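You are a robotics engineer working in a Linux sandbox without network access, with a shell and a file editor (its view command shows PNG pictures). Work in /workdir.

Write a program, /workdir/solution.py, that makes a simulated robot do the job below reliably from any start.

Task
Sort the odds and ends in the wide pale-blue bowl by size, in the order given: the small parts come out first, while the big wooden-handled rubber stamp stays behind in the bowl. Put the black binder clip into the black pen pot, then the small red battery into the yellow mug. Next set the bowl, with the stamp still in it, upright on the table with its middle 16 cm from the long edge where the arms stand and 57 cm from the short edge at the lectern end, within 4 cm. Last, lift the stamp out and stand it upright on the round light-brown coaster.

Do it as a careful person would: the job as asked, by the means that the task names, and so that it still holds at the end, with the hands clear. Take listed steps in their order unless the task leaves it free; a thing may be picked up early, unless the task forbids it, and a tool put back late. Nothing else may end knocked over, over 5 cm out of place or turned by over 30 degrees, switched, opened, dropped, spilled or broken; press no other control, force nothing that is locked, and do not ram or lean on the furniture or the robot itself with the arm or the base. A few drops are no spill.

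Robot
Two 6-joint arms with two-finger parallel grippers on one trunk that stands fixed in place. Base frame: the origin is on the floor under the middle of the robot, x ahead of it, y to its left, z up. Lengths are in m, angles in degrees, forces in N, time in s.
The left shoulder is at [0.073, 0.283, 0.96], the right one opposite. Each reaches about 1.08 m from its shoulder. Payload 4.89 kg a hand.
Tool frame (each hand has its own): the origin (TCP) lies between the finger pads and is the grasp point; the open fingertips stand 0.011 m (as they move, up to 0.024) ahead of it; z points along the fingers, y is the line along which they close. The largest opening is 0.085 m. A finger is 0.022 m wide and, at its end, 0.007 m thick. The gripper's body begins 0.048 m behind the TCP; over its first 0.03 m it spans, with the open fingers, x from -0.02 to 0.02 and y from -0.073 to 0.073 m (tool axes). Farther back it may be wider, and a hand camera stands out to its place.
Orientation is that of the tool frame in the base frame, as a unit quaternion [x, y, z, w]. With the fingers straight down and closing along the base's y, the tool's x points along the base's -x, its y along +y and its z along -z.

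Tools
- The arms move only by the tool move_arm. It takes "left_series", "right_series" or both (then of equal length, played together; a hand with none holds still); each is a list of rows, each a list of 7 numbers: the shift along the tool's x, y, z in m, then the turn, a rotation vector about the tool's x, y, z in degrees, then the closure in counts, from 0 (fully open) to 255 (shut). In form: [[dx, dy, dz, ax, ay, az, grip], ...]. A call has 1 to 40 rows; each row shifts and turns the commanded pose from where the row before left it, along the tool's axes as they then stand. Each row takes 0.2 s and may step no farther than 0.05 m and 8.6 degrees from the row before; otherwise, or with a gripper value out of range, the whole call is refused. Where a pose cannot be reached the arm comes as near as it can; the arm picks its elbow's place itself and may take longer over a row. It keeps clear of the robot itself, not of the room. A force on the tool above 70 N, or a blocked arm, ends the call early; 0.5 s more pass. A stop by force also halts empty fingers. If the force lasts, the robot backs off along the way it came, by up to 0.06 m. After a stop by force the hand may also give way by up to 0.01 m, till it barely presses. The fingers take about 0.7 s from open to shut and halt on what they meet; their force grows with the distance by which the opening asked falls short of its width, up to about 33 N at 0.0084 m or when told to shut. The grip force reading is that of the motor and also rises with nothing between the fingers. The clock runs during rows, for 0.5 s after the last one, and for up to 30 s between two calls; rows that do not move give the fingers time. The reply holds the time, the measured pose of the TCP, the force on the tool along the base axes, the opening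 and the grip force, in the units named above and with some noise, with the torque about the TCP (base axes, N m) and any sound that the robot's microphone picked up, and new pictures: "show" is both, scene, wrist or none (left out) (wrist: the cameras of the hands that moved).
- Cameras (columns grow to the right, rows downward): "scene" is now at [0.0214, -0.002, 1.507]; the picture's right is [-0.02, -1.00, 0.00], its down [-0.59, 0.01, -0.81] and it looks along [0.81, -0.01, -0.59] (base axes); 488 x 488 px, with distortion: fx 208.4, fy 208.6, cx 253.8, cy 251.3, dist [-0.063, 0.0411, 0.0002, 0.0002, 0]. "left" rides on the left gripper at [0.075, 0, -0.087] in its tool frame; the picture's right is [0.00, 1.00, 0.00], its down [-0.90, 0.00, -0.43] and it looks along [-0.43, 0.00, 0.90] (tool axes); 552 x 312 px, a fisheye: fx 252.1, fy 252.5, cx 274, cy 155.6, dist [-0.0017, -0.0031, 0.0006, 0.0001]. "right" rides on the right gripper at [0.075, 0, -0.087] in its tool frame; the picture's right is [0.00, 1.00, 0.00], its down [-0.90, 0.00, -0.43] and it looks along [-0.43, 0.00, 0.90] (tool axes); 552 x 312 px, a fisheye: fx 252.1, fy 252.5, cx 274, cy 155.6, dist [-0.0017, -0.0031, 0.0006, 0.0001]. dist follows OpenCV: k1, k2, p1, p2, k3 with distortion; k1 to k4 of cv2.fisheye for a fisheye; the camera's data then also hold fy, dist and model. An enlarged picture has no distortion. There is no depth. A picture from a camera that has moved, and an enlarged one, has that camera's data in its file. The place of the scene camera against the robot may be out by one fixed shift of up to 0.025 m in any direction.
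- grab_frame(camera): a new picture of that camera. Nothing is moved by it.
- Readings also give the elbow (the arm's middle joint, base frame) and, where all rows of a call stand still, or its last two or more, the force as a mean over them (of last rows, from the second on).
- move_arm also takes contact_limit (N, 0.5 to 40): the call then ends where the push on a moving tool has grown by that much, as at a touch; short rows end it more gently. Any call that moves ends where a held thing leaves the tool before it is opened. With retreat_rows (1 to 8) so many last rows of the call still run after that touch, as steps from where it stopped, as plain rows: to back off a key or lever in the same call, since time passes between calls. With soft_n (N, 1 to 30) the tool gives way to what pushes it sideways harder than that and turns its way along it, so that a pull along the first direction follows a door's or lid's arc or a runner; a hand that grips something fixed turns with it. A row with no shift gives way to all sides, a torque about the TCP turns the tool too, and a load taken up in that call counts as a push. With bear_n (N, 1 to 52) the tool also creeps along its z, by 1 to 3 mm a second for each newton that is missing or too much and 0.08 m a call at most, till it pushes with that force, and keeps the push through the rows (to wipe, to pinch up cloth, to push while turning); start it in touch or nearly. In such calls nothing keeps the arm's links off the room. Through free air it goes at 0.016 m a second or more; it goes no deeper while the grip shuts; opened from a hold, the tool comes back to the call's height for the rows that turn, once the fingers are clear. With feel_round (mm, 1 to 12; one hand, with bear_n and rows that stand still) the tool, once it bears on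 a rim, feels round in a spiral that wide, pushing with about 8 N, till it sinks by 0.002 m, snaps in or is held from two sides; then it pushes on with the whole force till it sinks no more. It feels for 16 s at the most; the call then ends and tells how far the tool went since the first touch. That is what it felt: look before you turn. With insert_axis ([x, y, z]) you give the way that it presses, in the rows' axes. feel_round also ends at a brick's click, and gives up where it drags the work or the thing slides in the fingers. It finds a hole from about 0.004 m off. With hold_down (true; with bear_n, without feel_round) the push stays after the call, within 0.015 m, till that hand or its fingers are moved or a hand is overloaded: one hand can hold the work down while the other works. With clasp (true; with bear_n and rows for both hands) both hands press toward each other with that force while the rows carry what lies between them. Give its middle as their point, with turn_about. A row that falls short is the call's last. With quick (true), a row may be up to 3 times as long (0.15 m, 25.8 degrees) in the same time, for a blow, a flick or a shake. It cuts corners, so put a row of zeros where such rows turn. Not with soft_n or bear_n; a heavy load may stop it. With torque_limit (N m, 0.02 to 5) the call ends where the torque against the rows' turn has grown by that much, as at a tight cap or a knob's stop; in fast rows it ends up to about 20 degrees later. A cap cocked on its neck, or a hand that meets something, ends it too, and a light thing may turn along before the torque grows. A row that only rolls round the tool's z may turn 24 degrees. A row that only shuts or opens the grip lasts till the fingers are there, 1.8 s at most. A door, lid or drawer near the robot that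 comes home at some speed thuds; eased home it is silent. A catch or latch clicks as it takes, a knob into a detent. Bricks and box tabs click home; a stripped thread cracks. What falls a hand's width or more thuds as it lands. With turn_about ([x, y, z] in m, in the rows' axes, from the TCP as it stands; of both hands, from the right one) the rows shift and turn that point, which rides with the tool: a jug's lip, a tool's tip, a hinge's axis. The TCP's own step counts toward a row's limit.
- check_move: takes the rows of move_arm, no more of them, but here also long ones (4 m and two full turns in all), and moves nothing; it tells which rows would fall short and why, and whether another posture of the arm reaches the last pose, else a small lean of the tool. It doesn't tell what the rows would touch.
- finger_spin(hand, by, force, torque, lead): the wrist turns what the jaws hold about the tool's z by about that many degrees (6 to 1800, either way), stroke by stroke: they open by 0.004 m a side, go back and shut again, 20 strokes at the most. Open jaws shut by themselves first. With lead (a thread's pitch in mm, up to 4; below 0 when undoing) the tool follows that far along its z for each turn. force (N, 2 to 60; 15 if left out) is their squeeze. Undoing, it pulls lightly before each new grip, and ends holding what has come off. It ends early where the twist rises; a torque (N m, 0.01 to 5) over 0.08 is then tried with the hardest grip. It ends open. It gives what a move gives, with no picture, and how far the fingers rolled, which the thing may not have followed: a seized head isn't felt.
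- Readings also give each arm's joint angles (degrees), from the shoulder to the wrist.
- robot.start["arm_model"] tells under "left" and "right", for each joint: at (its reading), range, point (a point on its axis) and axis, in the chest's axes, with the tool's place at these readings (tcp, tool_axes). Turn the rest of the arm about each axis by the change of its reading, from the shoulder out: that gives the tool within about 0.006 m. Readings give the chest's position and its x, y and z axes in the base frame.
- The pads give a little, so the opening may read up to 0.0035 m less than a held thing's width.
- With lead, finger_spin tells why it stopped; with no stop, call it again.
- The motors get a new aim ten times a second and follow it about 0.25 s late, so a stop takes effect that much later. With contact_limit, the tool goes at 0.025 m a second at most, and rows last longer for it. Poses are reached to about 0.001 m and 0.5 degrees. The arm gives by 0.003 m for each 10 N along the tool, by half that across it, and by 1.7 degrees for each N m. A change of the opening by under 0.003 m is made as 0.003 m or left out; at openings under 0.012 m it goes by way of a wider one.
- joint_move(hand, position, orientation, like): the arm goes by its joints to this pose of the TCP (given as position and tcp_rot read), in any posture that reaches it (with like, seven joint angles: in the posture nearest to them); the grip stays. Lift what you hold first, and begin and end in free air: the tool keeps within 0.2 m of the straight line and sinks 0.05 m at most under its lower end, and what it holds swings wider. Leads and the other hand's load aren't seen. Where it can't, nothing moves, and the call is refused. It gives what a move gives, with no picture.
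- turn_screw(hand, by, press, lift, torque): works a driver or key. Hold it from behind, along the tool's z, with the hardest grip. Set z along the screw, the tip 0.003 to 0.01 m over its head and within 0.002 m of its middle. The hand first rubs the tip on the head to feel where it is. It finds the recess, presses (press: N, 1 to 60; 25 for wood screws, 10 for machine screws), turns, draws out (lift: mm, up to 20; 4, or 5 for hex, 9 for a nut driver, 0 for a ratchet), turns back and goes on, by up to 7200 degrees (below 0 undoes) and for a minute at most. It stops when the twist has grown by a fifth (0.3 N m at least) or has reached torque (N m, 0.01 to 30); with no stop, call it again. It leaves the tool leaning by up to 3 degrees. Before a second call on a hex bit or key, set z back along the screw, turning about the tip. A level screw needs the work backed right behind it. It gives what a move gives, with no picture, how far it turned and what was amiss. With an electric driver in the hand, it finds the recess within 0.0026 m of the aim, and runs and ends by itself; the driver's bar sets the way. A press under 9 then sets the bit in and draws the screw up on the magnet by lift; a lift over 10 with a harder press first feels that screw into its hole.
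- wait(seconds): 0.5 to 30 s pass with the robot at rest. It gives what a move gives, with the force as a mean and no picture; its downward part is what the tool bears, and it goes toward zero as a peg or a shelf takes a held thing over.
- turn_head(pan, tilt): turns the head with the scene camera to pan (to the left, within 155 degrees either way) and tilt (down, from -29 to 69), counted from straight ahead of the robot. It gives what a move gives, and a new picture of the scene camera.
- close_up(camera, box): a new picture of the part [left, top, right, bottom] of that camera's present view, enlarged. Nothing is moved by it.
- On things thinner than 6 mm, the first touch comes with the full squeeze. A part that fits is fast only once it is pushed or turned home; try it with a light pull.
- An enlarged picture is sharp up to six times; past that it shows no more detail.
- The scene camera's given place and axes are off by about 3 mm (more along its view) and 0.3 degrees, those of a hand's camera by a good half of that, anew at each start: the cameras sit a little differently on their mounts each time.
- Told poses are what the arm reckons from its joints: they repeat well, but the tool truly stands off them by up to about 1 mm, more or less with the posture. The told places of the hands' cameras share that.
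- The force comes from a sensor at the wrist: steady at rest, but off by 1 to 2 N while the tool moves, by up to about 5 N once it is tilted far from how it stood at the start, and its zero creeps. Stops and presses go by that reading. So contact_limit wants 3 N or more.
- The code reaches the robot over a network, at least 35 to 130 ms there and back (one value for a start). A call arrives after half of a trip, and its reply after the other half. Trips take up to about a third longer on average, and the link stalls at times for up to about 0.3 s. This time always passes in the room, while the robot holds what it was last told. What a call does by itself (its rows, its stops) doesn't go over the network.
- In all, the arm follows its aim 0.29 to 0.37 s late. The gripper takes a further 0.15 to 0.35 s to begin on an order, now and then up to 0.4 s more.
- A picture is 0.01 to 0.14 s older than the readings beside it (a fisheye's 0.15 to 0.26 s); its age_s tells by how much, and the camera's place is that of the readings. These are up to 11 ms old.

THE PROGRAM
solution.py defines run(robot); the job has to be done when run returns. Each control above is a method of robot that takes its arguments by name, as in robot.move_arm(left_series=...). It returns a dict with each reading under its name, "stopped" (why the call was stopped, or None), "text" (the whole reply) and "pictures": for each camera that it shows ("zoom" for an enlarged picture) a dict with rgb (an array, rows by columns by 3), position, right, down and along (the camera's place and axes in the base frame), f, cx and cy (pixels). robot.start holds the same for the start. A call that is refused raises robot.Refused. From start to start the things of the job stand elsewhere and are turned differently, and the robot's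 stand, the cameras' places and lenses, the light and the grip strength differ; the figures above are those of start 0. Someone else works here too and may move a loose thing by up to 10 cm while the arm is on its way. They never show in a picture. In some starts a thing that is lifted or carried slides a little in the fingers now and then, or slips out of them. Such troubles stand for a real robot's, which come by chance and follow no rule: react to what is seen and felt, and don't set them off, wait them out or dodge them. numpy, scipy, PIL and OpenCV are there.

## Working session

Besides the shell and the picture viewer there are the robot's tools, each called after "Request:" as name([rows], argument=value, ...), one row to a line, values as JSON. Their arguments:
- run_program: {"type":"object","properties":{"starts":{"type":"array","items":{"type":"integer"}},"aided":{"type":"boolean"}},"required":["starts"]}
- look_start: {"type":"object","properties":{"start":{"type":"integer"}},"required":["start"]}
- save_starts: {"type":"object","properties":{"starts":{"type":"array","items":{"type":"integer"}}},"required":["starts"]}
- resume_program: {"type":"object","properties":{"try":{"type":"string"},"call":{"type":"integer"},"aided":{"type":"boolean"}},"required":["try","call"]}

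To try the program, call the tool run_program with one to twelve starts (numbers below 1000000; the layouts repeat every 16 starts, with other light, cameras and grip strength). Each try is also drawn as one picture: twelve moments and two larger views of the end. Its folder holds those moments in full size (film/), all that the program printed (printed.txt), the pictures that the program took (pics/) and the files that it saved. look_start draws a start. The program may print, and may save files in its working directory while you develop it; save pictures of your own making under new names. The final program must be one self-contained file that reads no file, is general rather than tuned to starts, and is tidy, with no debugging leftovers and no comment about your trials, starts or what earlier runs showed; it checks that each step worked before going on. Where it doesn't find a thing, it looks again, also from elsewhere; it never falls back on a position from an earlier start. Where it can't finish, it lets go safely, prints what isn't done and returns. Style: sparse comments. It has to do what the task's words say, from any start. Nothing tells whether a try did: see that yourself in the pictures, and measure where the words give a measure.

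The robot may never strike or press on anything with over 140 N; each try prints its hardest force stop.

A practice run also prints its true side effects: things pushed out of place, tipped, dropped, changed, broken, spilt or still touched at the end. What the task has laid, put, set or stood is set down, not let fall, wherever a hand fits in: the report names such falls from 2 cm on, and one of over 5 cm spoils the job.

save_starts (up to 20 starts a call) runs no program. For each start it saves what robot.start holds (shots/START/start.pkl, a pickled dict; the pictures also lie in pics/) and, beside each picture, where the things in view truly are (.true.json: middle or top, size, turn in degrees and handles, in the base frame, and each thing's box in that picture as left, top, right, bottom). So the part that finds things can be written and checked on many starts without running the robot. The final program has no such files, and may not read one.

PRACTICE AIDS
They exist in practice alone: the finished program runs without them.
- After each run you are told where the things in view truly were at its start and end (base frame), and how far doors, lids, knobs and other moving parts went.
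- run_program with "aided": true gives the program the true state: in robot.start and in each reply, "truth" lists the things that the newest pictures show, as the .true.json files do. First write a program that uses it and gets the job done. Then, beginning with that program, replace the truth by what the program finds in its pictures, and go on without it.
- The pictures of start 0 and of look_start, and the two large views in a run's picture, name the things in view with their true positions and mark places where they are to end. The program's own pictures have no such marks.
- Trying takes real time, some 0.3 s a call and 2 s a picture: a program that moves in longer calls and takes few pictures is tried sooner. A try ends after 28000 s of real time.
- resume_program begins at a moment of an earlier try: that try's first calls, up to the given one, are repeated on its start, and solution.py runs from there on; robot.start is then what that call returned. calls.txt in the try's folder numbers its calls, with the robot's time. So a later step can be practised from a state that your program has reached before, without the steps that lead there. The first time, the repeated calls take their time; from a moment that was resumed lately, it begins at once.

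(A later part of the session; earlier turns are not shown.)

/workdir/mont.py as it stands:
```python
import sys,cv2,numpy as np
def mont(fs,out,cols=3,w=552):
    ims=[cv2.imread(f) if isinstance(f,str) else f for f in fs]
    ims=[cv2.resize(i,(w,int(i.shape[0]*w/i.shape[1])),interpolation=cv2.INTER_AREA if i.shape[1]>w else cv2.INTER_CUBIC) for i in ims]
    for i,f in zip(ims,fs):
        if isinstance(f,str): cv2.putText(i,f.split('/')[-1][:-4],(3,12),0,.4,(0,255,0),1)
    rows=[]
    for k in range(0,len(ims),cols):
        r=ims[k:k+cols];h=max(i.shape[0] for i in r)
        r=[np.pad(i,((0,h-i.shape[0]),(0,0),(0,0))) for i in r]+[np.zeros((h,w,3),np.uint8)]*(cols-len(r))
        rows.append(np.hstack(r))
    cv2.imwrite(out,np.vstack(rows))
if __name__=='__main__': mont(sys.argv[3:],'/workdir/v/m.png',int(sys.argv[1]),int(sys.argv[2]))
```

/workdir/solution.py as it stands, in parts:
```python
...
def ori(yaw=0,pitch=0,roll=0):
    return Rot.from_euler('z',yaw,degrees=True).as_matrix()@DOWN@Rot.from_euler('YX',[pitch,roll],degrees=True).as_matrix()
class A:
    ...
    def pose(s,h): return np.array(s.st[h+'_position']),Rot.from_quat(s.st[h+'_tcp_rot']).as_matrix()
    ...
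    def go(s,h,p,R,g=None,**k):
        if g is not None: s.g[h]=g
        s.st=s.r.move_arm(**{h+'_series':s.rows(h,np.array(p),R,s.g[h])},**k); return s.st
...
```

View /workdir/v/m.png

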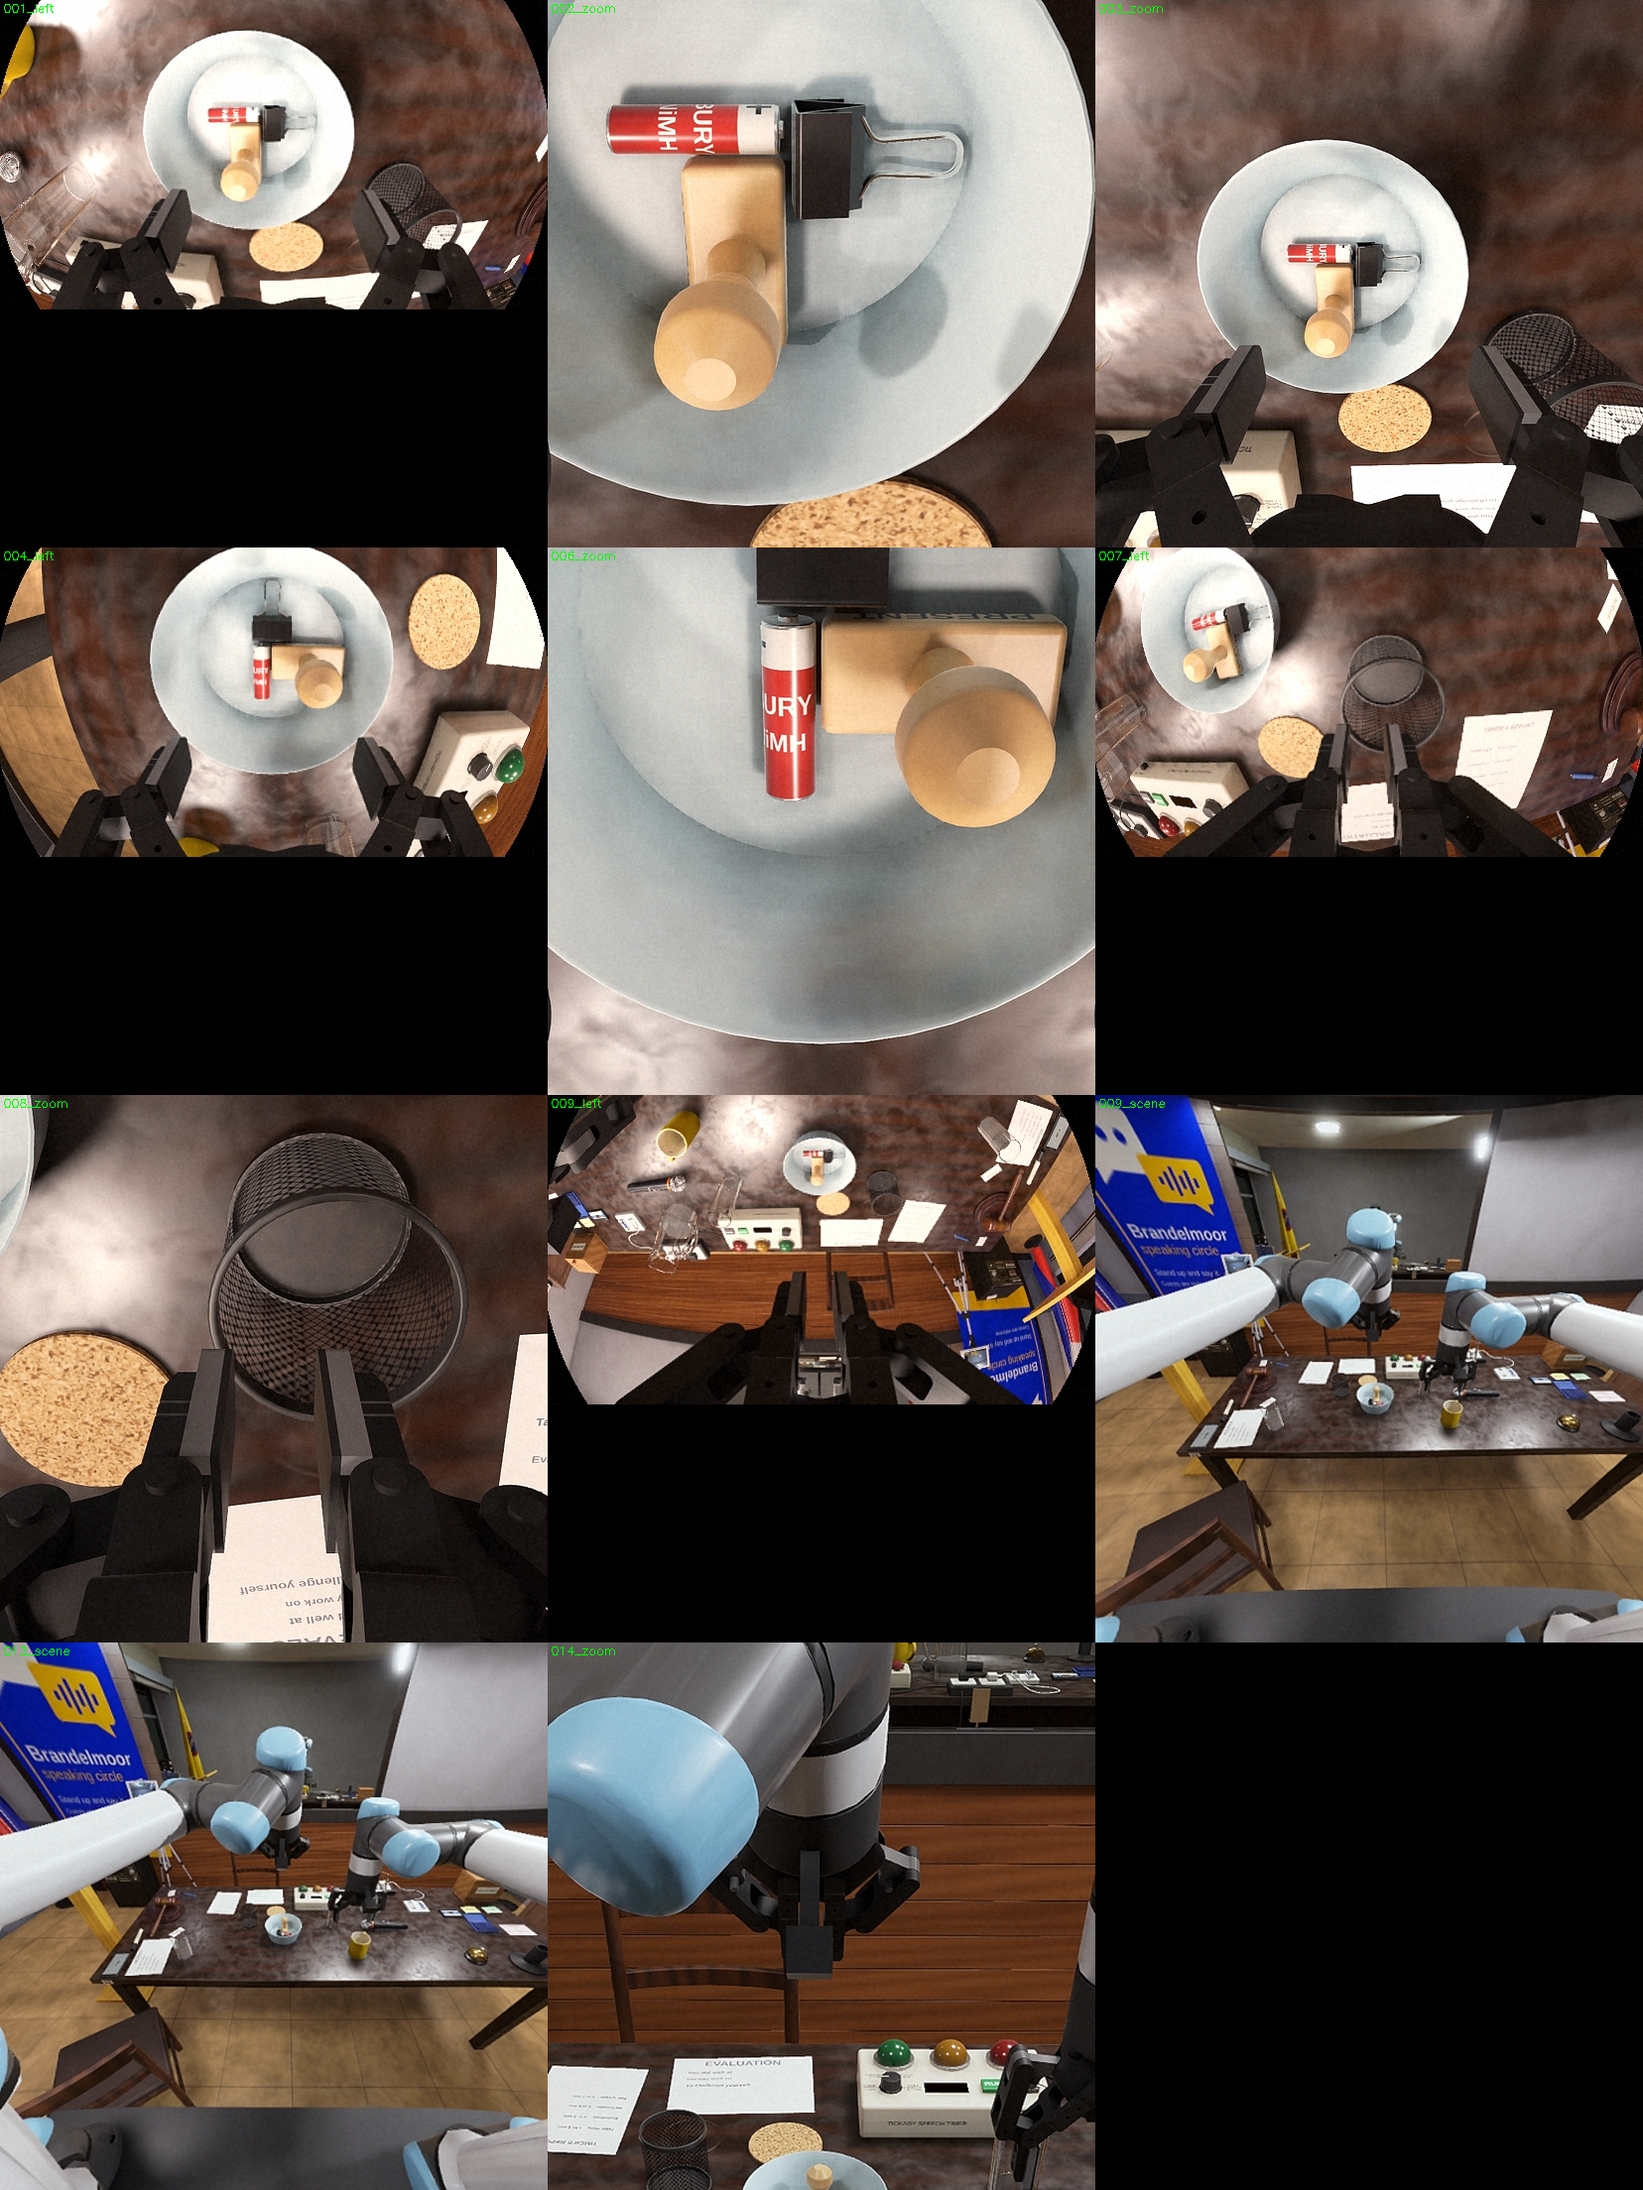

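View /workdir/v/a.png

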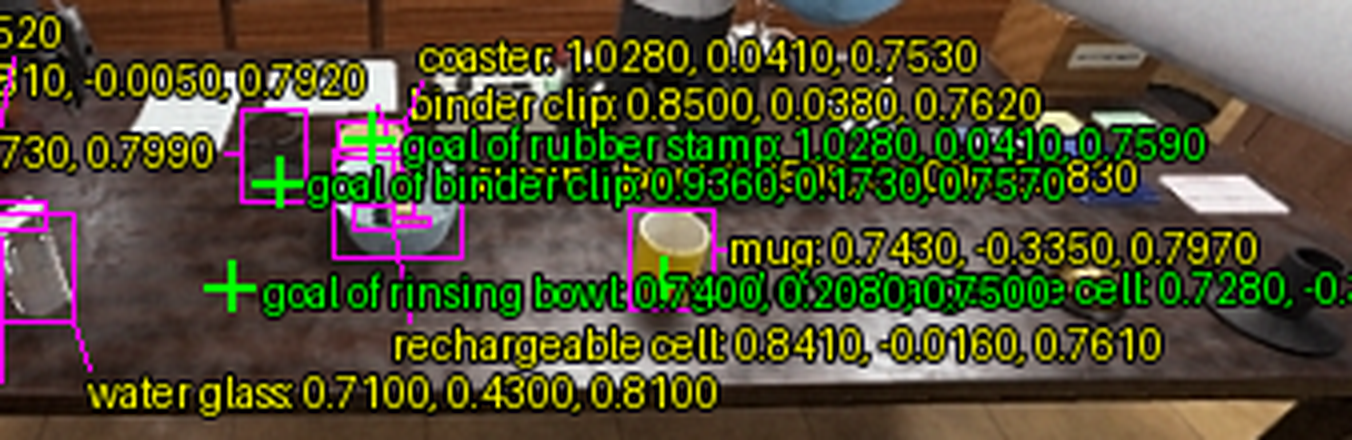

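```bash
cd /workdir; sed -n '1,/^def run/p' solution.py | head -n -1 > base0.py; cat base0.py > solution.py; cat >> solution.py <<'E'
def proj(c,P):
    d=np.array(P)-c['position']; return np.array([c['cx']+c['f']*(d@c['right'])/(d@c['along']),c['cy']+c['f']*(d@c['down'])/(d@c['along'])])
def run(robot):
    a=A(robot)
    a.go('right',[.5,-.5,1.1],ori(0))
    c=robot.turn_head(pan=0,tilt=55)['pictures']['scene']
    p=np.array([.38,-0.02,1.0]); v=p+[0,.04,0]-c['position']; v/=np.linalg.norm(v)
    z=np.array([0,-1.,0]); z-=v*(z@v); z/=np.linalg.norm(z)
    log=[]
    for x in (np.cross(v,z),-v):
        R=np.column_stack([x,np.cross(z,x),z])
        try: a.st=robot.joint_move(hand='left',position=list(p),orientation=list(Rot.from_matrix(R).as_quat()))
        except robot.Refused as e: print(e); continue
        print(a.st['text'])
    for x in (v,np.cross(v,z)):
        R=np.column_stack([x,np.cross(z,x),z])
        try: a.st=robot.joint_move(hand='left',position=list(p),orientation=list(Rot.from_matrix(R).as_quat()))
        except robot.Refused as e: print(e); continue
        for g in (0,130,213):
            a.st=robot.move_arm(left_series=[[0,0,0,0,0,0,g]])
            u=proj(c,p-z*.05)
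            r=robot.close_up(camera='scene',box=[int(u[0]-42),int(u[1]-42),int(u[0]+42),int(u[1]+42)])
            log.append((a.pose('left'),a.st['left_finger_gap'],r['pictures']['zoom']))
    for g in range(0,256,17):
        a.st=robot.move_arm(left_series=[[0,0,0,0,0,0,g]]); print(g,a.st['left_finger_gap'],a.st['t'])
    pickle.dump(log,open('grip.pkl','wb'))
E
```

```text
(no output)
```

Request:
run_program(starts=[0], aided=true)

```text
start 0: the program ran to its end; ended at 52 s after 34 calls; force stops 0; side effects: none; picture: runs/003_start0/film.png
truly, at the start (base frame, m): binder clip middle [0.85, 0.038, 0.762], turned -1.0 degrees; pen pot middle [0.936, 0.173, 0.799], turned -68.0 degrees; rechargeable cell middle [0.841, -0.016, 0.761], turned 0.0 degrees; mug middle [0.743, -0.335, 0.797], turned -32.0 degrees; rinsing bowl middle [0.85, 0.0, 0.783], turned 0.0 degrees; meeting table top [0.94, -0.243, 0.75], turned 0.0 degrees; rubber stamp middle [0.881, -0.005, 0.792], turned 0.0 degrees; coaster middle [1.028, 0.041, 0.753], turned -114.0 degrees; water glass middle [0.71, 0.43, 0.81], turned 0.0 degrees; agenda middle [0.71, 0.582, 0.75], its own corners [[0.612, 0.499, 0.751], [0.821, 0.517, 0.75], [0.808, 0.665, 0.75], [0.599, 0.647, 0.75]], 100% lying open; sugar sachet middle [0.865, 0.525, 0.752], turned -35.0 degrees
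truly, at the end (base frame, m): binder clip middle [0.85, 0.038, 0.762], turned -1.0 degrees; pen pot middle [0.936, 0.173, 0.799], turned -68.0 degrees; rechargeable cell middle [0.841, -0.016, 0.761], turned 0.0 degrees; mug middle [0.743, -0.335, 0.797], turned -32.0 degrees; rinsing bowl middle [0.85, 0.0, 0.783], turned 0.0 degrees; meeting table top [0.94, -0.243, 0.75], turned 0.0 degrees; rubber stamp middle [0.881, -0.005, 0.792], turned 0.0 degrees; coaster middle [1.028, 0.041, 0.753], turned -114.0 degrees
t: 7.0
left_position: [0.38, -0.0196, 1.0001]
left_tcp_rot: [0.23, 0.678, -0.656, 0.239]
left_ft_force: [0.4, 1.9, 0.9]
left_ft_torque: [0.09, 0.06, -0.05]
left_finger_gap: 0.0853
left_finger_force: 0.0
left_joint angles: [11.0, 10.4, 0.0, 123.5, 36.8, -12.3, -135.7]
left_elbow: [0.134, 0.398, 1.378]
right_position: [0.4997, -0.4999, 1.1002]
right_tcp_rot: [0.0, 1.0, 0.0, 0.0]
right_ft_force: [-0.1, -0.2, 0.1]
right_ft_torque: [0.04, -0.04, 0.0]
right_finger_gap: 0.0853
right_finger_force: 0.0
right_joint angles: [-27.8, -8.6, 0.0, 104.2, 95.6, 90.0, -27.8]
right_elbow: [0.0071, -0.384, 1.3799]
chest position: [-0.0, 0.0001, 0.96]
chest axes: [[1.0, 0.0, 0.0], [0.0, 1.0, 0.0], [0.0, 0.0, 1.0]]
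head pan, tilt: [0.0, 55.1]
t: 9.7
left_position: [0.3801, -0.02, 1.0003]
left_tcp_rot: [-0.317, 0.642, -0.631, -0.298]
left_ft_force: [1.0, 1.8, 2.2]
left_ft_torque: [0.28, 0.06, -0.14]
left_finger_gap: 0.0853
left_finger_force: 0.1
left_joint angles: [11.0, 10.5, 0.0, 123.4, 36.9, -12.2, -45.4]
left_elbow: [0.135, 0.3982, 1.3781]
right_position: [0.4998, -0.4997, 1.1001]
right_tcp_rot: [0.0, 1.0, 0.0, 0.0]
right_ft_force: [-0.7, 0.2, 0.4]
right_ft_torque: [-0.02, -0.12, -0.01]
right_finger_gap: 0.0853
right_finger_force: 0.1
right_joint angles: [-27.8, -8.6, 0.0, 104.2, 95.6, 90.0, -27.7]
right_elbow: [0.0071, -0.384, 1.3799]
chest position: [-0.0, 0.0001, 0.96]
chest axes: [[1.0, 0.0, 0.0], [0.0, 1.0, 0.0], [0.0, 0.0, 1.0]]
head pan, tilt: [0.0, 55.1]
0 0.0853 32.6
17 0.08 33.7
34 0.074 34.9
51 0.068 36.2
68 0.062 37.6
85 0.0573 38.7
102 0.0512 40.1
119 0.0452 41.4
136 0.04 42.8
153 0.034 43.9
170 0.028 45.2
187 0.0232 46.6
204 0.0173 48.0
221 0.0112 49.3
238 0.0065 50.5
255 0.0 51.6
```

```bash
cd /workdir; cat > gv.py <<'E'
import pickle,cv2,numpy as np
from mont import mont
log=pickle.load(open('runs/003_start0/grip.pkl','rb'))
def proj(c,P):
    d=P-c['position']; return np.stack([c['cx']+c['f']*(d@c['right'])/(d@c['along']),c['cy']+c['f']*(d@c['down'])/(d@c['along'])],-1)
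ims=[]
for i,((p,R),gap,c) in enumerate(log):
    a,b=np.meshgrid(np.arange(-90,90,1/3)/1e3,np.arange(-130,40,1/3)/1e3)
    ax=R[:,1] if i<3 else R[:,0]
    u=proj(c,p+a[...,None]*ax+b[...,None]*R[:,2]).astype(np.float32)
    im=cv2.remap(c['rgb'][:,:,::-1].copy(),u[...,0],u[...,1],cv2.INTER_CUBIC)
    im=(255*(im/255.)**.55).astype(np.uint8)
    for k in range(-90,90,10):
        cv2.line(im,((k+90)*3,0),((k+90)*3,510),(0,160,0) if k else (0,0,255),1) if k%20==0 else 0
        cv2.putText(im,str(k),((k+90)*3-8,505),0,.3,(255,255,255))
    for k in range(-130,40,10):
        cv2.line(im,(0,(k+130)*3),(540,(k+130)*3),(0,160,0) if k else (0,0,255),1) if k%20==0 else 0
        cv2.putText(im,str(k),(0,(k+130)*3+3),0,.3,(255,255,255))
    ims.append(im); print(gap)
mont(ims,'v/m.png',3,540)
E
python3 gv.py
```

```text
0.0853
0.042
0.014
0.0853
0.0415
0.0145
```

View /workdir/v/m.png

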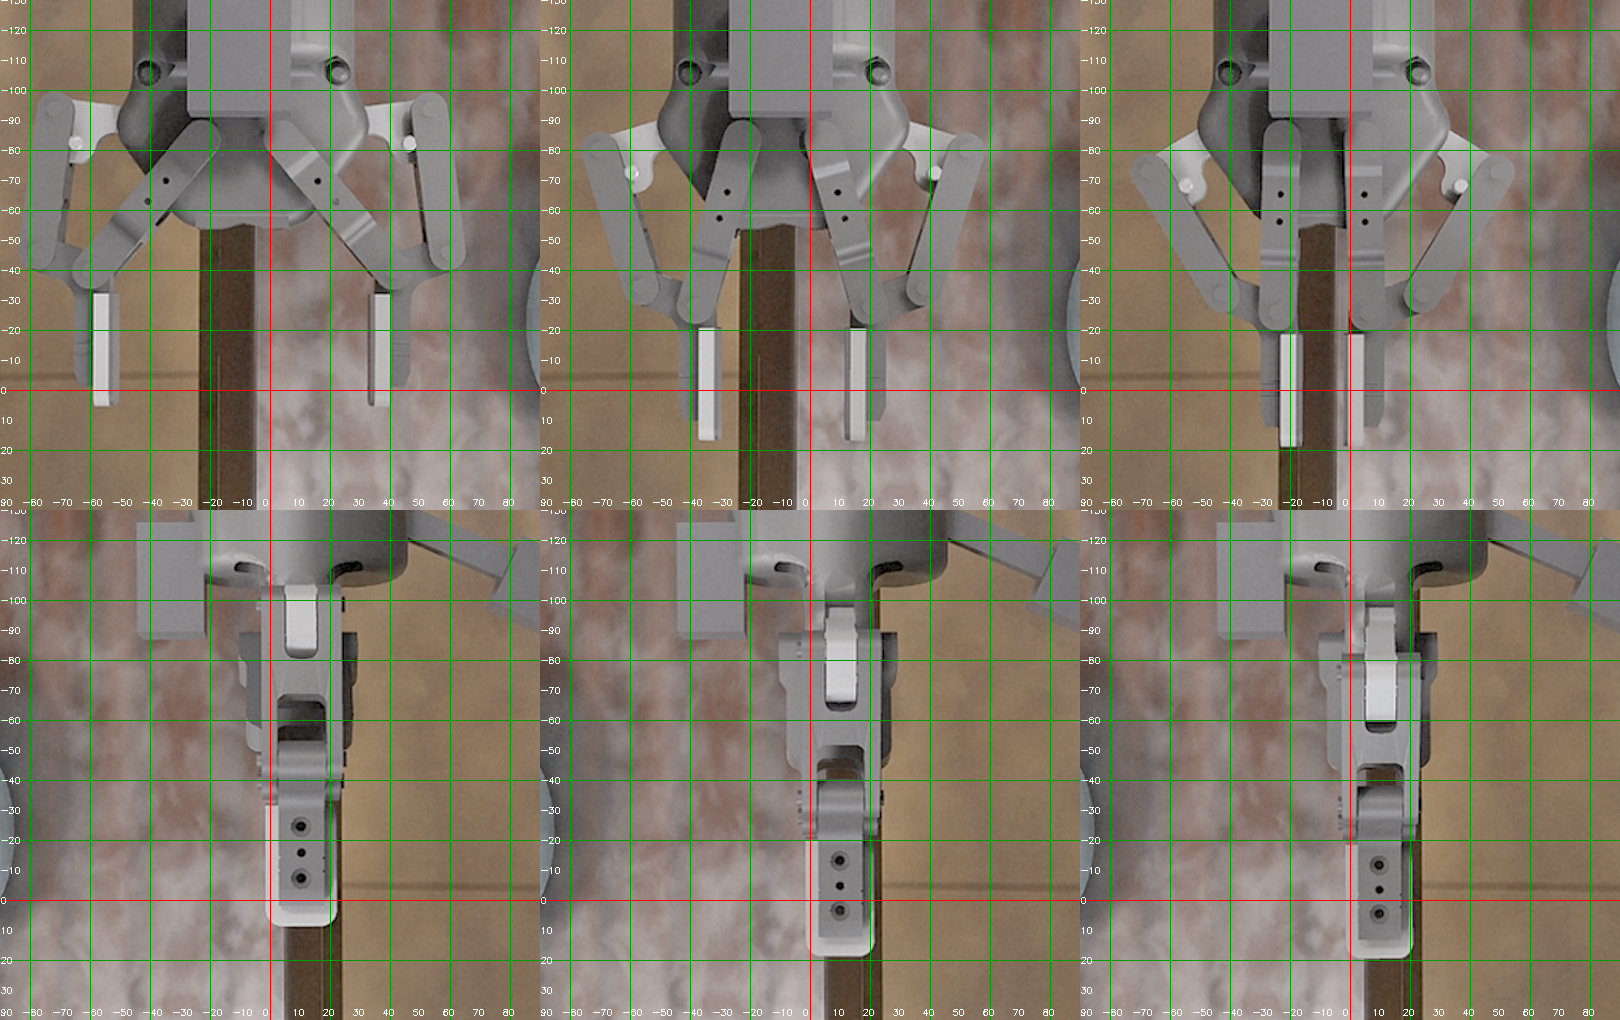

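```bash
cd /workdir; cat base0.py > solution.py; cat >> solution.py <<'E'
def cnt(gap): return int(np.clip(round(255*(1-gap/.0853)),0,255))
def lean(yaw,lx,ly):
    z=np.array([-np.tan(np.radians(lx)),-np.tan(np.radians(ly)),-1]); z/=np.linalg.norm(z)
    return Rot.align_vectors([z],[[0,0,-1]])[0].as_matrix()@ori(yaw)
def run(robot):
    a=A(robot)
    T={t['name']:np.array(t.get('centre',[0,0,0])) for t in robot.start['truth']}
    def rep(n,h):
        s=a.st; print(n,s['t'],s['stopped'],s[h+'_position'],s[h+'_ft_force'],s[h+'_finger_gap'],s[h+'_finger_force'],[l for l in s['text'].split('\n') if not l.startswith(('left_','right_','chest','head','t:')) and 'joints allow' not in l])
        print('    ',[(t['name'][:8],t['centre'],t['yaw'],t['tilt'],t['foot_top_z']) for t in s['truth'] if t['name'] in('binder clip','rechargeable cell','rubber stamp','pen pot','mug','rinsing bowl')])
    def grip(h,g):
        a.g[h]=g; a.st=robot.move_arm(**{h+'_series':[[0,0,0,0,0,0,g]]},show='wrist')
    b=T['rinsing bowl']; h='left'
    R=lean(-90,0,12); tip=np.array([b[0],b[1]+.026,.758]); p=tip-R[:,2]*.0225
    a.go(h,p+[0,.01,.1],R,cnt(.042),show='wrist'); rep('pre',h)
    a.go(h,p,R,contact_limit=5,show='wrist'); rep('down',h)
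    grip(h,255); rep('grip',h)
    a.go(h,p+[0,.01,.12],R,show='wrist'); rep('up',h)
    pot=T['pen pot']; R=lean(-90,-5,0)
    a.go(h,[pot[0],pot[1]-.008,.89],R,show='wrist'); rep('over',h)
    a.go(h,[pot[0],pot[1]-.008,.82],R,contact_limit=4,show='wrist'); rep('in',h)
    a.go(h,a.pose(h)[0]+[0,0,.004],R)
    grip(h,cnt(.037)); rep('rel',h)
    a.go(h,[pot[0],pot[1]-.008,.90],R,show='wrist'); rep('out',h)
    a.go(h,[.6,.4,1.0],ori(0))
    h='right'
    R=lean(90,-5,-15); tip=np.array([b[0]-.009,b[1]-.034,.758]); p=tip-R[:,2]*.0235
    a.go(h,p+[0,-.01,.1],R,cnt(.026),show='wrist'); rep('pre',h)
    a.go(h,p,R,contact_limit=5,show='wrist'); rep('down',h)
    grip(h,255); rep('grip',h)
    a.go(h,p+[0,-.01,.12],R,show='wrist'); rep('up',h)
    m=np.array([.728,-.325]); R=lean(90,0,0)
    a.go(h,[m[0],m[1]-.012,.90],R,show='wrist'); rep('over',h)
    a.go(h,[m[0],m[1]-.012,.80],R,contact_limit=4,show='wrist'); rep('in',h)
    a.go(h,a.pose(h)[0]+[0,0,.004],R)
    grip(h,cnt(.020)); rep('rel',h)
    a.go(h,[m[0],m[1]-.012,.92],R,show='wrist'); rep('out',h)
    a.go(h,[.5,-.4,1.0],ori(0))
    h='left'
    R=lean(-90,-20,0); tip=np.array([b[0]-.075,b[1],.791]); p=tip-R[:,2]*.024
    a.go(h,p-R[:,2]*.08,R,cnt(.03),show='wrist'); rep('pre',h)
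    a.go(h,p,R,contact_limit=5,show='wrist'); rep('down',h)
    grip(h,255); rep('grip',h)
    a.go(h,p+[0,0,.03],R,show='wrist'); rep('up',h)
    d=np.array([.745-b[0],.206-b[1],0])
    a.go(h,p+d+[0,0,.03],R,show='both'); rep('over',h)
    a.go(h,p+d+[0,0,-.005],R,contact_limit=4,show='wrist'); rep('set',h)
    grip(h,cnt(.03)); rep('rel',h)
    a.go(h,p+d-R[:,2]*.08,R,show='wrist'); rep('out',h)
    s=[np.array(t['centre']) for t in a.st['truth'] if t['name']=='rubber stamp'][0]
    R=lean(0,-40,0); p=np.array([s[0],s[1],.817])-R[:,2]*.01
    a.go(h,p+[-.03,0,.08],R,cnt(.06),show='wrist'); rep('pre',h)
    a.go(h,p,R,contact_limit=5,show='wrist'); rep('down',h)
    grip(h,255); rep('grip',h)
    a.go(h,p+[0,0,.13],R,show='wrist'); rep('up',h)
    c=T['coaster']; d=np.array([c[0]-s[0],c[1]-s[1],.002])
    a.go(h,p+[0.1,-.2,.13],R,show='wrist'); rep('via',h)
    a.go(h,p+d+[0,0,.03],R,show='wrist'); rep('over',h)
    a.go(h,p+d+[0,0,-.005],R,contact_limit=4,show='wrist'); rep('set',h)
    grip(h,cnt(.06)); rep('rel',h)
    a.go(h,p+d+[-.06,0,.1],R,show='wrist'); rep('out',h)
E
```

```text
(no output)
```

Request:
run_program(starts=[0], aided=true)

```text
start 0: the program ran to its end; ended at 83 s after 37 calls; force stops 0; side effects: none; picture: runs/004_start0/film.png
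truly, at the start (base frame, m): binder clip middle [0.85, 0.038, 0.762], turned -1.0 degrees; pen pot middle [0.936, 0.173, 0.799], turned -68.0 degrees; rechargeable cell middle [0.841, -0.016, 0.761], turned 0.0 degrees; mug middle [0.743, -0.335, 0.797], turned -32.0 degrees; rinsing bowl middle [0.85, 0.0, 0.783], turned 0.0 degrees; meeting table top [0.94, -0.243, 0.75], turned 0.0 degrees; rubber stamp middle [0.881, -0.005, 0.792], turned 0.0 degrees; coaster middle [1.028, 0.041, 0.753], turned -114.0 degrees; water glass middle [0.71, 0.43, 0.81], turned 0.0 degrees; agenda middle [0.71, 0.582, 0.75], its own corners [[0.612, 0.499, 0.751], [0.821, 0.517, 0.75], [0.808, 0.665, 0.75], [0.599, 0.647, 0.75]], 100% lying open; sugar sachet middle [0.865, 0.525, 0.752], turned -35.0 degrees
truly, at the end (base frame, m): binder clip middle [0.943, 0.178, 0.762], turned 7.0 degrees; pen pot middle [0.936, 0.172, 0.799], turned -67.0 degrees; mug middle [0.743, -0.335, 0.797], turned -32.0 degrees; rinsing bowl middle [0.746, 0.207, 0.783], turned 4.0 degrees; meeting table top [0.94, -0.243, 0.75], turned 0.0 degrees; rubber stamp middle [1.03, 0.04, 0.794], turned 3.0 degrees; coaster middle [1.028, 0.041, 0.753], turned -114.0 degrees; speech length dial middle [1.09, -0.102, 0.814], turned to 0.0 degrees (shut 0.0, open 180.0); evaluation form middle [1.18, 0.11, 0.75], its own corners [[1.102, 0.212, 0.75], [1.11, 0.002, 0.75], [1.258, 0.008, 0.751], [1.25, 0.218, 0.751]], 100% lying open; tall glass middle [0.93, -0.25, 0.825], turned 0.0 degrees; speech timer middle [1.12, -0.19, 0.793], turned -90.0 degrees; start and stop key middle [1.09, -0.242, 0.808], slid to -0.0 (shut 0.0, open 0.002); timer power switch middle [1.041, -0.284, 0.775], slid to 0.0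 (shut 0.0, open 0.012); reset key middle [1.09, -0.288, 0.808], slid to -0.0 (shut 0.0, open 0.002); timing report middle [1.12, 0.335, 0.75], its own corners [[1.22, 0.254, 0.75], [1.23, 0.401, 0.75], [1.02, 0.416, 0.75], [1.01, 0.269, 0.75]], 100% lying open
truly, parts that move: speech length dial turns from 0 (shut) to 180 (open) degrees: 0 at the start, 0 to 0 on the way, 0 at the end; timer power switch slides from 0 (shut) to 12 (open) mm: 0 at the start, 0 to 0 on the way, 0 at the end; reset key slides from 0 (shut) to 2 (open) mm: -0 at the start, -0 to -0 on the way, -0 at the end; orange microphone switch slides from 0 (shut) to 10 (open) mm: -0 at the start, -0 to -0 on the way, -0 at the end; start and stop key slides from 0 (shut) to 2 (open) mm: -0 at the start, -0 to -0 on the way, -0 at the end
[0.854, 0.0326, 0.9549] [0.0, 1.4, 0.3] 0.03 32.8 []
     [('binder c', [0.943, 0.178, 0.762], 7.0, 0, [0.754, 0.771]), ('pen pot', [0.936, 0.172, 0.799], -67.0, 0, [0.75, 0.848]), ('recharge', [0.717, -0.322, 0.764], 173.0, 90, [0.755, 0.774]), ('mug', [0.743, -0.335, 0.797], -32.0, 0, [0.75, 0.845]), ('rinsing ', [0.746, 0.207, 0.783], 4.0, 0, [0.75, 0.816]), ('rubber s', [0.862, 0.033, 0.923], 3.0, 0, [0.884, 0.962])]
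over 77.8 None [1.0219, 0.0408, 0.8552] [0.9, 2.1, -0.7] 0.03 32.8 []
     [('binder c', [0.943, 0.178, 0.762], 7.0, 0, [0.754, 0.771]), ('pen pot', [0.936, 0.172, 0.799], -67.0, 0, [0.75, 0.848]), ('recharge', [0.717, -0.322, 0.764], 173.0, 90, [0.755, 0.774]), ('mug', [0.743, -0.335, 0.797], -32.0, 0, [0.75, 0.845]), ('rinsing ', [0.746, 0.207, 0.783], 4.0, 0, [0.75, 0.816]), ('rubber s', [1.03, 0.04, 0.824], 3.0, 1, [0.785, 0.862])]
set 80.1 stopped in row 1 (left hand): the force on the tool changed by as much as was asked; the commanded pose now lies on the row's line, as far along as the tool got [1.0218, 0.0406, 0.8262] [1.0, 1.5, 1.0] 0.03 33.1 ["stopped in row 1 (left hand): the force on the tool changed by as much as was asked; the commanded pose now lies on the row's line, as far along as the tool got"]
     [('binder c', [0.943, 0.178, 0.762], 7.0, 0, [0.754, 0.771]), ('pen pot', [0.936, 0.172, 0.799], -67.0, 0, [0.75, 0.848]), ('recharge', [0.717, -0.322, 0.764], 173.0, 90, [0.755, 0.774]), ('mug', [0.743, -0.335, 0.797], -32.0, 0, [0.75, 0.845]), ('rinsing ', [0.746, 0.207, 0.783], 4.0, 0, [0.75, 0.816]), ('rubber s', [1.03, 0.041, 0.795], 3.0, 1, [0.756, 0.833])]
rel 81.7 None [1.0217, 0.0406, 0.8263] [0.4, 1.6, 0.5] 0.0595 0.0 []
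     [('binder c', [0.943, 0.178, 0.762], 7.0, 0, [0.754, 0.771]), ('pen pot', [0.936, 0.172, 0.799], -67.0, 0, [0.75, 0.848]), ('recharge', [0.717, -0.322, 0.764], 173.0, 90, [0.755, 0.774]), ('mug', [0.743, -0.335, 0.797], -32.0, 0, [0.75, 0.845]), ('rinsing ', [0.746, 0.207, 0.783], 4.0, 0, [0.75, 0.816]), ('rubber s', [1.03, 0.04, 0.794], 3.0, 0, [0.756, 0.833])]
out 83.2 None [0.9615, 0.0408, 0.9265] [0.8, 1.7, 0.8] 0.0595 0.1 []
     [('binder c', [0.943, 0.178, 0.762], 7.0, 0, [0.754, 0.771]), ('pen pot', [0.936, 0.172, 0.799], -67.0, 0, [0.75, 0.848]), ('recharge', [0.717, -0.322, 0.764], 173.0, 90, [0.755, 0.774]), ('mug', [0.743, -0.335, 0.797], -32.0, 0, [0.75, 0.845]), ('rinsing ', [0.746, 0.207, 0.783], 4.0, 0, [0.75, 0.816]), ('rubber s', [1.03, 0.04, 0.794], 3.0, 0, [0.756, 0.833])]
```

```bash
cd /workdir; python3 - <<'E'
L=open('runs/004_start0/printed.txt').read().split('\n')
import re
prev=set()
for i in range(0,len(L)-1,2):
    l=re.sub(r'stopped in row.*?got','STOP',L[i]); cur=eval(L[i+1].strip())
    print(l[:170],[c for c in cur if str(c) not in prev]); prev={str(c) for c in cur}
E
```

```text
pre 3.1 None [0.8502, 0.0397, 0.8805] [-0.2, 0.1, 0.6] 0.0425 0.1 [] [('binder c', [0.85, 0.038, 0.762], -1.0, 0, [0.754, 0.771]), ('pen pot', [0.936, 0.173, 0.799], -68.0, 0, [0.75, 0.848]), ('recharge', [0.841, -0.016, 0.761], 0.0, 90, [0.753, 0.769]), ('mug', [0.743, -0.335, 0.797], -32.0, 0, [0.75, 0.845]), ('rinsing ', [0.85, 0.0, 0.783], 0.0, 0, [0.75, 0.816]), ('rubber s', [0.881, -0.005, 0.792], 0.0, 0, [0.754, 0.831])]
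down 7.9 None [0.8505, 0.0311, 0.78] [-0.6, 0.7, 0.7] 0.042 0.0 [] []
grip 10.1 None [0.8505, 0.0312, 0.78] [-0.2, 0.5, 1.0] 0.032 33.2 [] [('binder c', [0.851, 0.038, 0.762], 0.0, 0, [0.754, 0.771])]
up 11.4 None [0.8501, 0.0405, 0.9003] [-0.4, 0.0, 0.4] 0.032 32.9 [] [('binder c', [0.85, 0.047, 0.883], 0.0, 0, [0.874, 0.891])]
over 13.0 None [0.9354, 0.1651, 0.8905] [-0.2, 0.0, 0.2] 0.032 32.5 [] [('binder c', [0.937, 0.176, 0.875], 0.0, 13, [0.86, 0.89])]
in 16.3 STOP [0.9352, 0.165, 0.8345] [0.2, 0.5, 1.2] 0.032 32.5 ["STOP"] [('binder c', [0.937, 0.175, 0.819], 0.0, 13, [0.804, 0.834])]
rel 18.6 None [0.9358, 0.165, 0.8388] [0.4, 0.3, -0.2] 0.0367 0.0 [] [('binder c', [0.943, 0.178, 0.762], 7.0, 0, [0.754, 0.771]), ('pen pot', [0.936, 0.172, 0.799], -67.0, 0, [0.75, 0.848])]
out 19.8 None [0.9357, 0.1649, 0.899] [-0.5, 0.7, -0.2] 0.0367 0.2 [] []
pre 26.1 None [0.8388, -0.0502, 0.8811] [0.9, 0.8, 1.7] 0.0265 0.1 [] []
down 31.3 STOP [0.8389, -0.0402, 0.7816] [2.2, 2.0, 3.8] 0.0265 0.1 ["STOP"] [('recharge', [0.834, -0.02, 0.762], 3.0, 90, [0.754, 0.77]), ('rinsing ', [0.84, -0.006, 0.784], 1.0, 1, [0.749, 0.818]), ('rubber s', [0.872, -0.009, 0.793], 1.0, 1, [0.755, 0.832])]
grip 32.7 None [0.8392, -0.0402, 0.7821] [0.6, 1.6, 4.4] 0.0145 32.8 [] [('recharge', [0.841, -0.021, 0.761], -1.0, 90, [0.753, 0.77]), ('rinsing ', [0.85, -0.014, 0.783], -7.0, 0, [0.75, 0.816]), ('rubber s', [0.881, -0.013, 0.792], -11.0, 0, [0.754, 0.831])]
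up 34.0 None [0.8388, -0.0494, 0.8999] [1.4, 1.7, 0.9] 0.0145 32.5 [] [('recharge', [0.841, -0.03, 0.879], -1.0, 90, [0.871, 0.887]), ('rubber s', [0.881, -0.014, 0.792], -11.0, 0, [0.754, 0.831])]
over 36.2 None [0.7285, -0.3382, 0.8998] [-0.1, 0.0, -0.6] 0.0145 33.0 [] [('recharge', [0.729, -0.325, 0.874], -3.0, 105, [0.86, 0.889])]
in 40.2 STOP [0.7288, -0.3369, 0.8267] [-0.2, -0.3, 0.9] 0.0145 32.9 ["STOP"] [('recharge', [0.729, -0.323, 0.801], -3.0, 105, [0.786, 0.816])]
rel 42.9 None [0.7285, -0.3372, 0.8307] [-0.4, -0.7, 0.3] 0.02 0.1 [] [('recharge', [0.717, -0.322, 0.764], 173.0, 90, [0.755, 0.774])]
out 44.1 None [0.7283, -0.3371, 0.9196] [0.1, -0.2, 0.0] 0.02 0.1 [] []
pre 50.5 None [0.7387, 0.0001, 0.8878] [0.9, 1.5, 0.2] 0.03 0.1 [] []
down 54.4 None [0.767, -0.0002, 0.8133] [0.3, 0.7, 0.9] 0.03 0.0 [] []
grip 56.0 None [0.767, -0.0002, 0.8129] [0.4, 0.7, 0.7] 0.0053 30.3 [] [('rinsing ', [0.852, 0.002, 0.79], 5.0, 6, [0.746, 0.834]), ('rubber s', [0.866, 0.029, 0.8], 4.0, 6, [0.758, 0.841])]
up 56.9 None [0.7669, 0.0001, 0.8436] [0.3, 1.1, -0.8] 0.0053 30.2 [] [('rinsing ', [0.852, 0.002, 0.821], 5.0, 6, [0.777, 0.864]), ('rubber s', [0.866, 0.029, 0.831], 4.0, 6, [0.789, 0.872])]
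over 58.9 None [0.6609, 0.2064, 0.8431] [0.3, 0.9, -0.5] 0.0053 30.7 [] [('rinsing ', [0.746, 0.209, 0.82], 5.0, 6, [0.776, 0.864]), ('rubber s', [0.76, 0.236, 0.83], 4.0, 6, [0.788, 0.872])]
set 61.2 STOP [0.6625, 0.2054, 0.8123] [0.2, 0.8, 0.7] 0.0053 30.3 ["STOP"] [('rinsing ', [0.747, 0.207, 0.79], 5.0, 6, [0.746, 0.833]), ('rubber s', [0.761, 0.234, 0.8], 4.0, 6, [0.758, 0.841])]
rel 62.8 None [0.6625, 0.2054, 0.8123] [0.0, 1.3, 0.4] 0.03 0.1 [] [('binder c', [0.943, 0.178, 0.762], 7.0, 0, [0.754, 0.771]), ('rinsing ', [0.745, 0.206, 0.783], 4.0, 0, [0.75, 0.816]), ('rubber s', [0.761, 0.233, 0.792], 3.0, 0, [0.754, 0.831])]
out 63.9 None [0.6344, 0.2057, 0.8883] [0.1, 0.6, 0.0] 0.03 0.0 [] []
pre 67.0 None [0.725, 0.2327, 0.9052] [0.2, 1.2, 0.2] 0.06 0.1 [] []
down 71.2 None [0.7538, 0.2339, 0.8245] [-0.4, 1.7, 0.6] 0.06 0.1 [] []
grip 72.8 None [0.7538, 0.2334, 0.8245] [0.2, 1.5, 0.0] 0.03 32.6 [] [('rinsing ', [0.746, 0.207, 0.783], 4.0, 0, [0.75, 0.816]), ('rubber s', [0.762, 0.233, 0.793], 3.0, 0, [0.754, 0.831])]
up 74.2 None [0.754, 0.2324, 0.9551] [0.4, 2.0, -0.2] 0.03 33.3 [] [('binder c', [0.943, 0.178, 0.762], 7.0, 0, [0.754, 0.771]), ('rubber s', [0.762, 0.233, 0.923], 3.0, 0, [0.885, 0.962])]
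via 75.9 None [0.854, 0.0326, 0.9549] [0.0, 1.4, 0.3] 0.03 32.8 [] [('rubber s', [0.862, 0.033, 0.923], 3.0, 0, [0.884, 0.962])]
over 77.8 None [1.0219, 0.0408, 0.8552] [0.9, 2.1, -0.7] 0.03 32.8 [] [('rubber s', [1.03, 0.04, 0.824], 3.0, 1, [0.785, 0.862])]
set 80.1 STOP [1.0218, 0.0406, 0.8262] [1.0, 1.5, 1.0] 0.03 33.1 ["STOP"] [('rubber s', [1.03, 0.041, 0.795], 3.0, 1, [0.756, 0.833])]
rel 81.7 None [1.0217, 0.0406, 0.8263] [0.4, 1.6, 0.5] 0.0595 0.0 [] [('rubber s', [1.03, 0.04, 0.794], 3.0, 0, [0.756, 0.833])]
out 83.2 None [0.9615, 0.0408, 0.9265] [0.8, 1.7, 0.8] 0.0595 0.1 [] []
```

View /workdir/runs/004_start0/film.png

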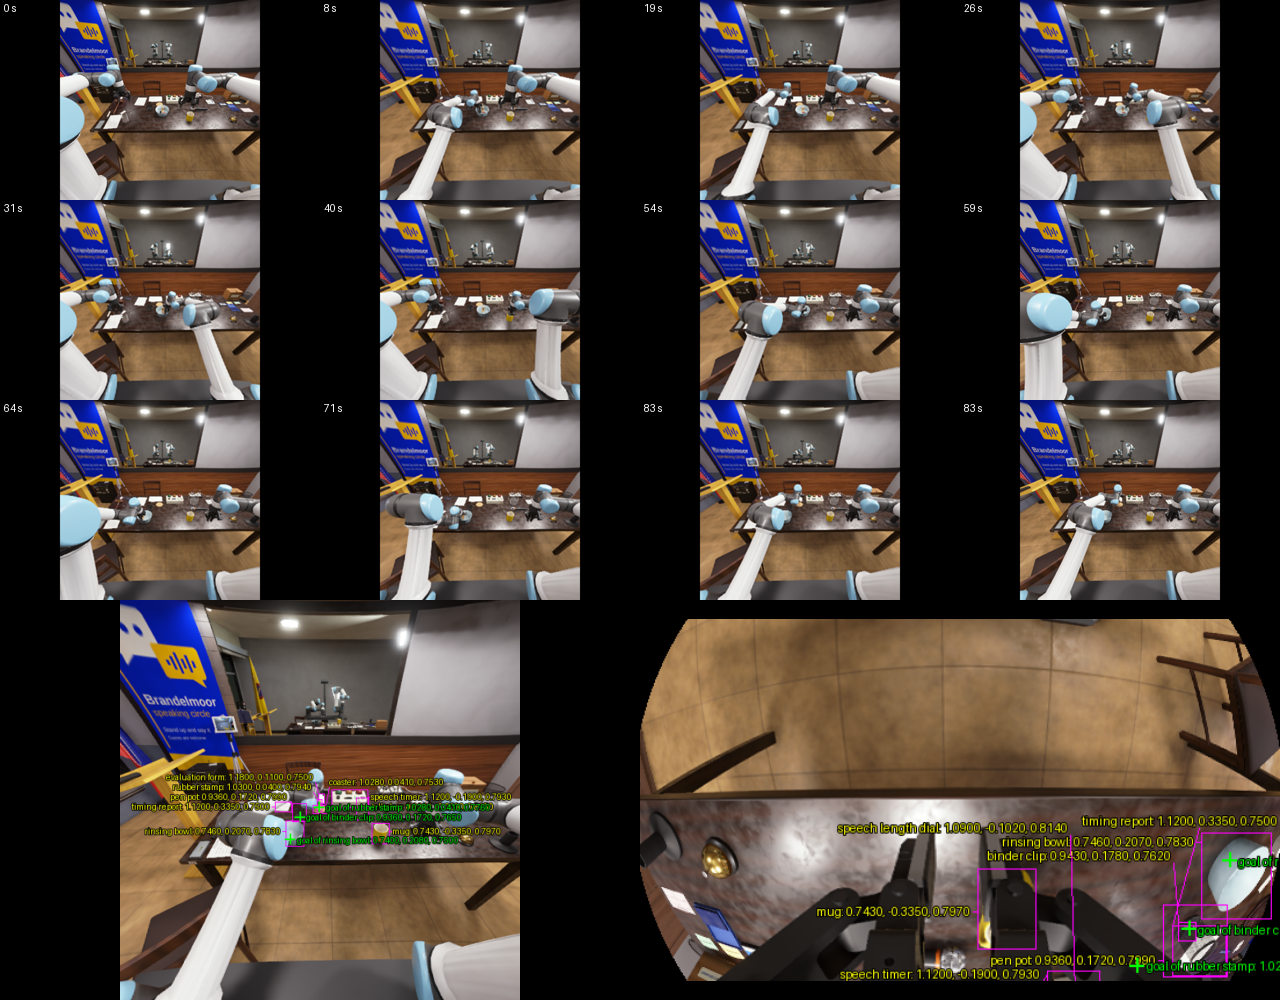

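```bash
cd /workdir; cat base0.py > solution.py; cat >> solution.py <<'E'
def cnt(gap): return int(np.clip(round(255*(1-gap/.0853)),0,255))
def lean(yaw,lx,ly):
    z=np.array([-np.tan(np.radians(lx)),-np.tan(np.radians(ly)),-1]); z/=np.linalg.norm(z)
    return Rot.align_vectors([z],[[0,0,-1]])[0].as_matrix()@ori(yaw)
def run(robot):
    a=A(robot); log={}
    def view(name,h,P,yaw,el,dist,half=70):
        R=ori(yaw,-(90-el-25.5)); al=R@np.array([-.43,0,.9025])
        p=np.array(P)-al*dist-R@np.array([.075,0,-.087])
        a.go(h,p+[0,0,.1],R); a.go(h,p,R,contact_limit=None) if 0 else a.go(h,p,R)
        log[name]=robot.close_up(camera=h,box=[274-half,155-half,274+half,155+half])['pictures']['zoom']
        a.go(h,p+[0,0,.1],R)
    view('bowl_side','left',[.85,0,.785],-50,15,.30,85)
    view('bowl_in','left',[.85,.01,.775],-5,55,.22,60)
    view('bowl_in2','left',[.86,.01,.775],-100,60,.22,60)
    view('pot','left',[.936,.173,.80],0,25,.28,65)
    a.go('left',[.6,.4,1.1],ori(0))
    view('mug','right',[.728,-.325,.80],30,15,.28,70)
    view('mug2','right',[.728,-.325,.80],30,75,.28,70)
    view('bowl_in3','right',[.86,.0,.775],70,50,.22,60)
    pickle.dump(log,open('views.pkl','wb'))
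E
```

```text
(no output)
```

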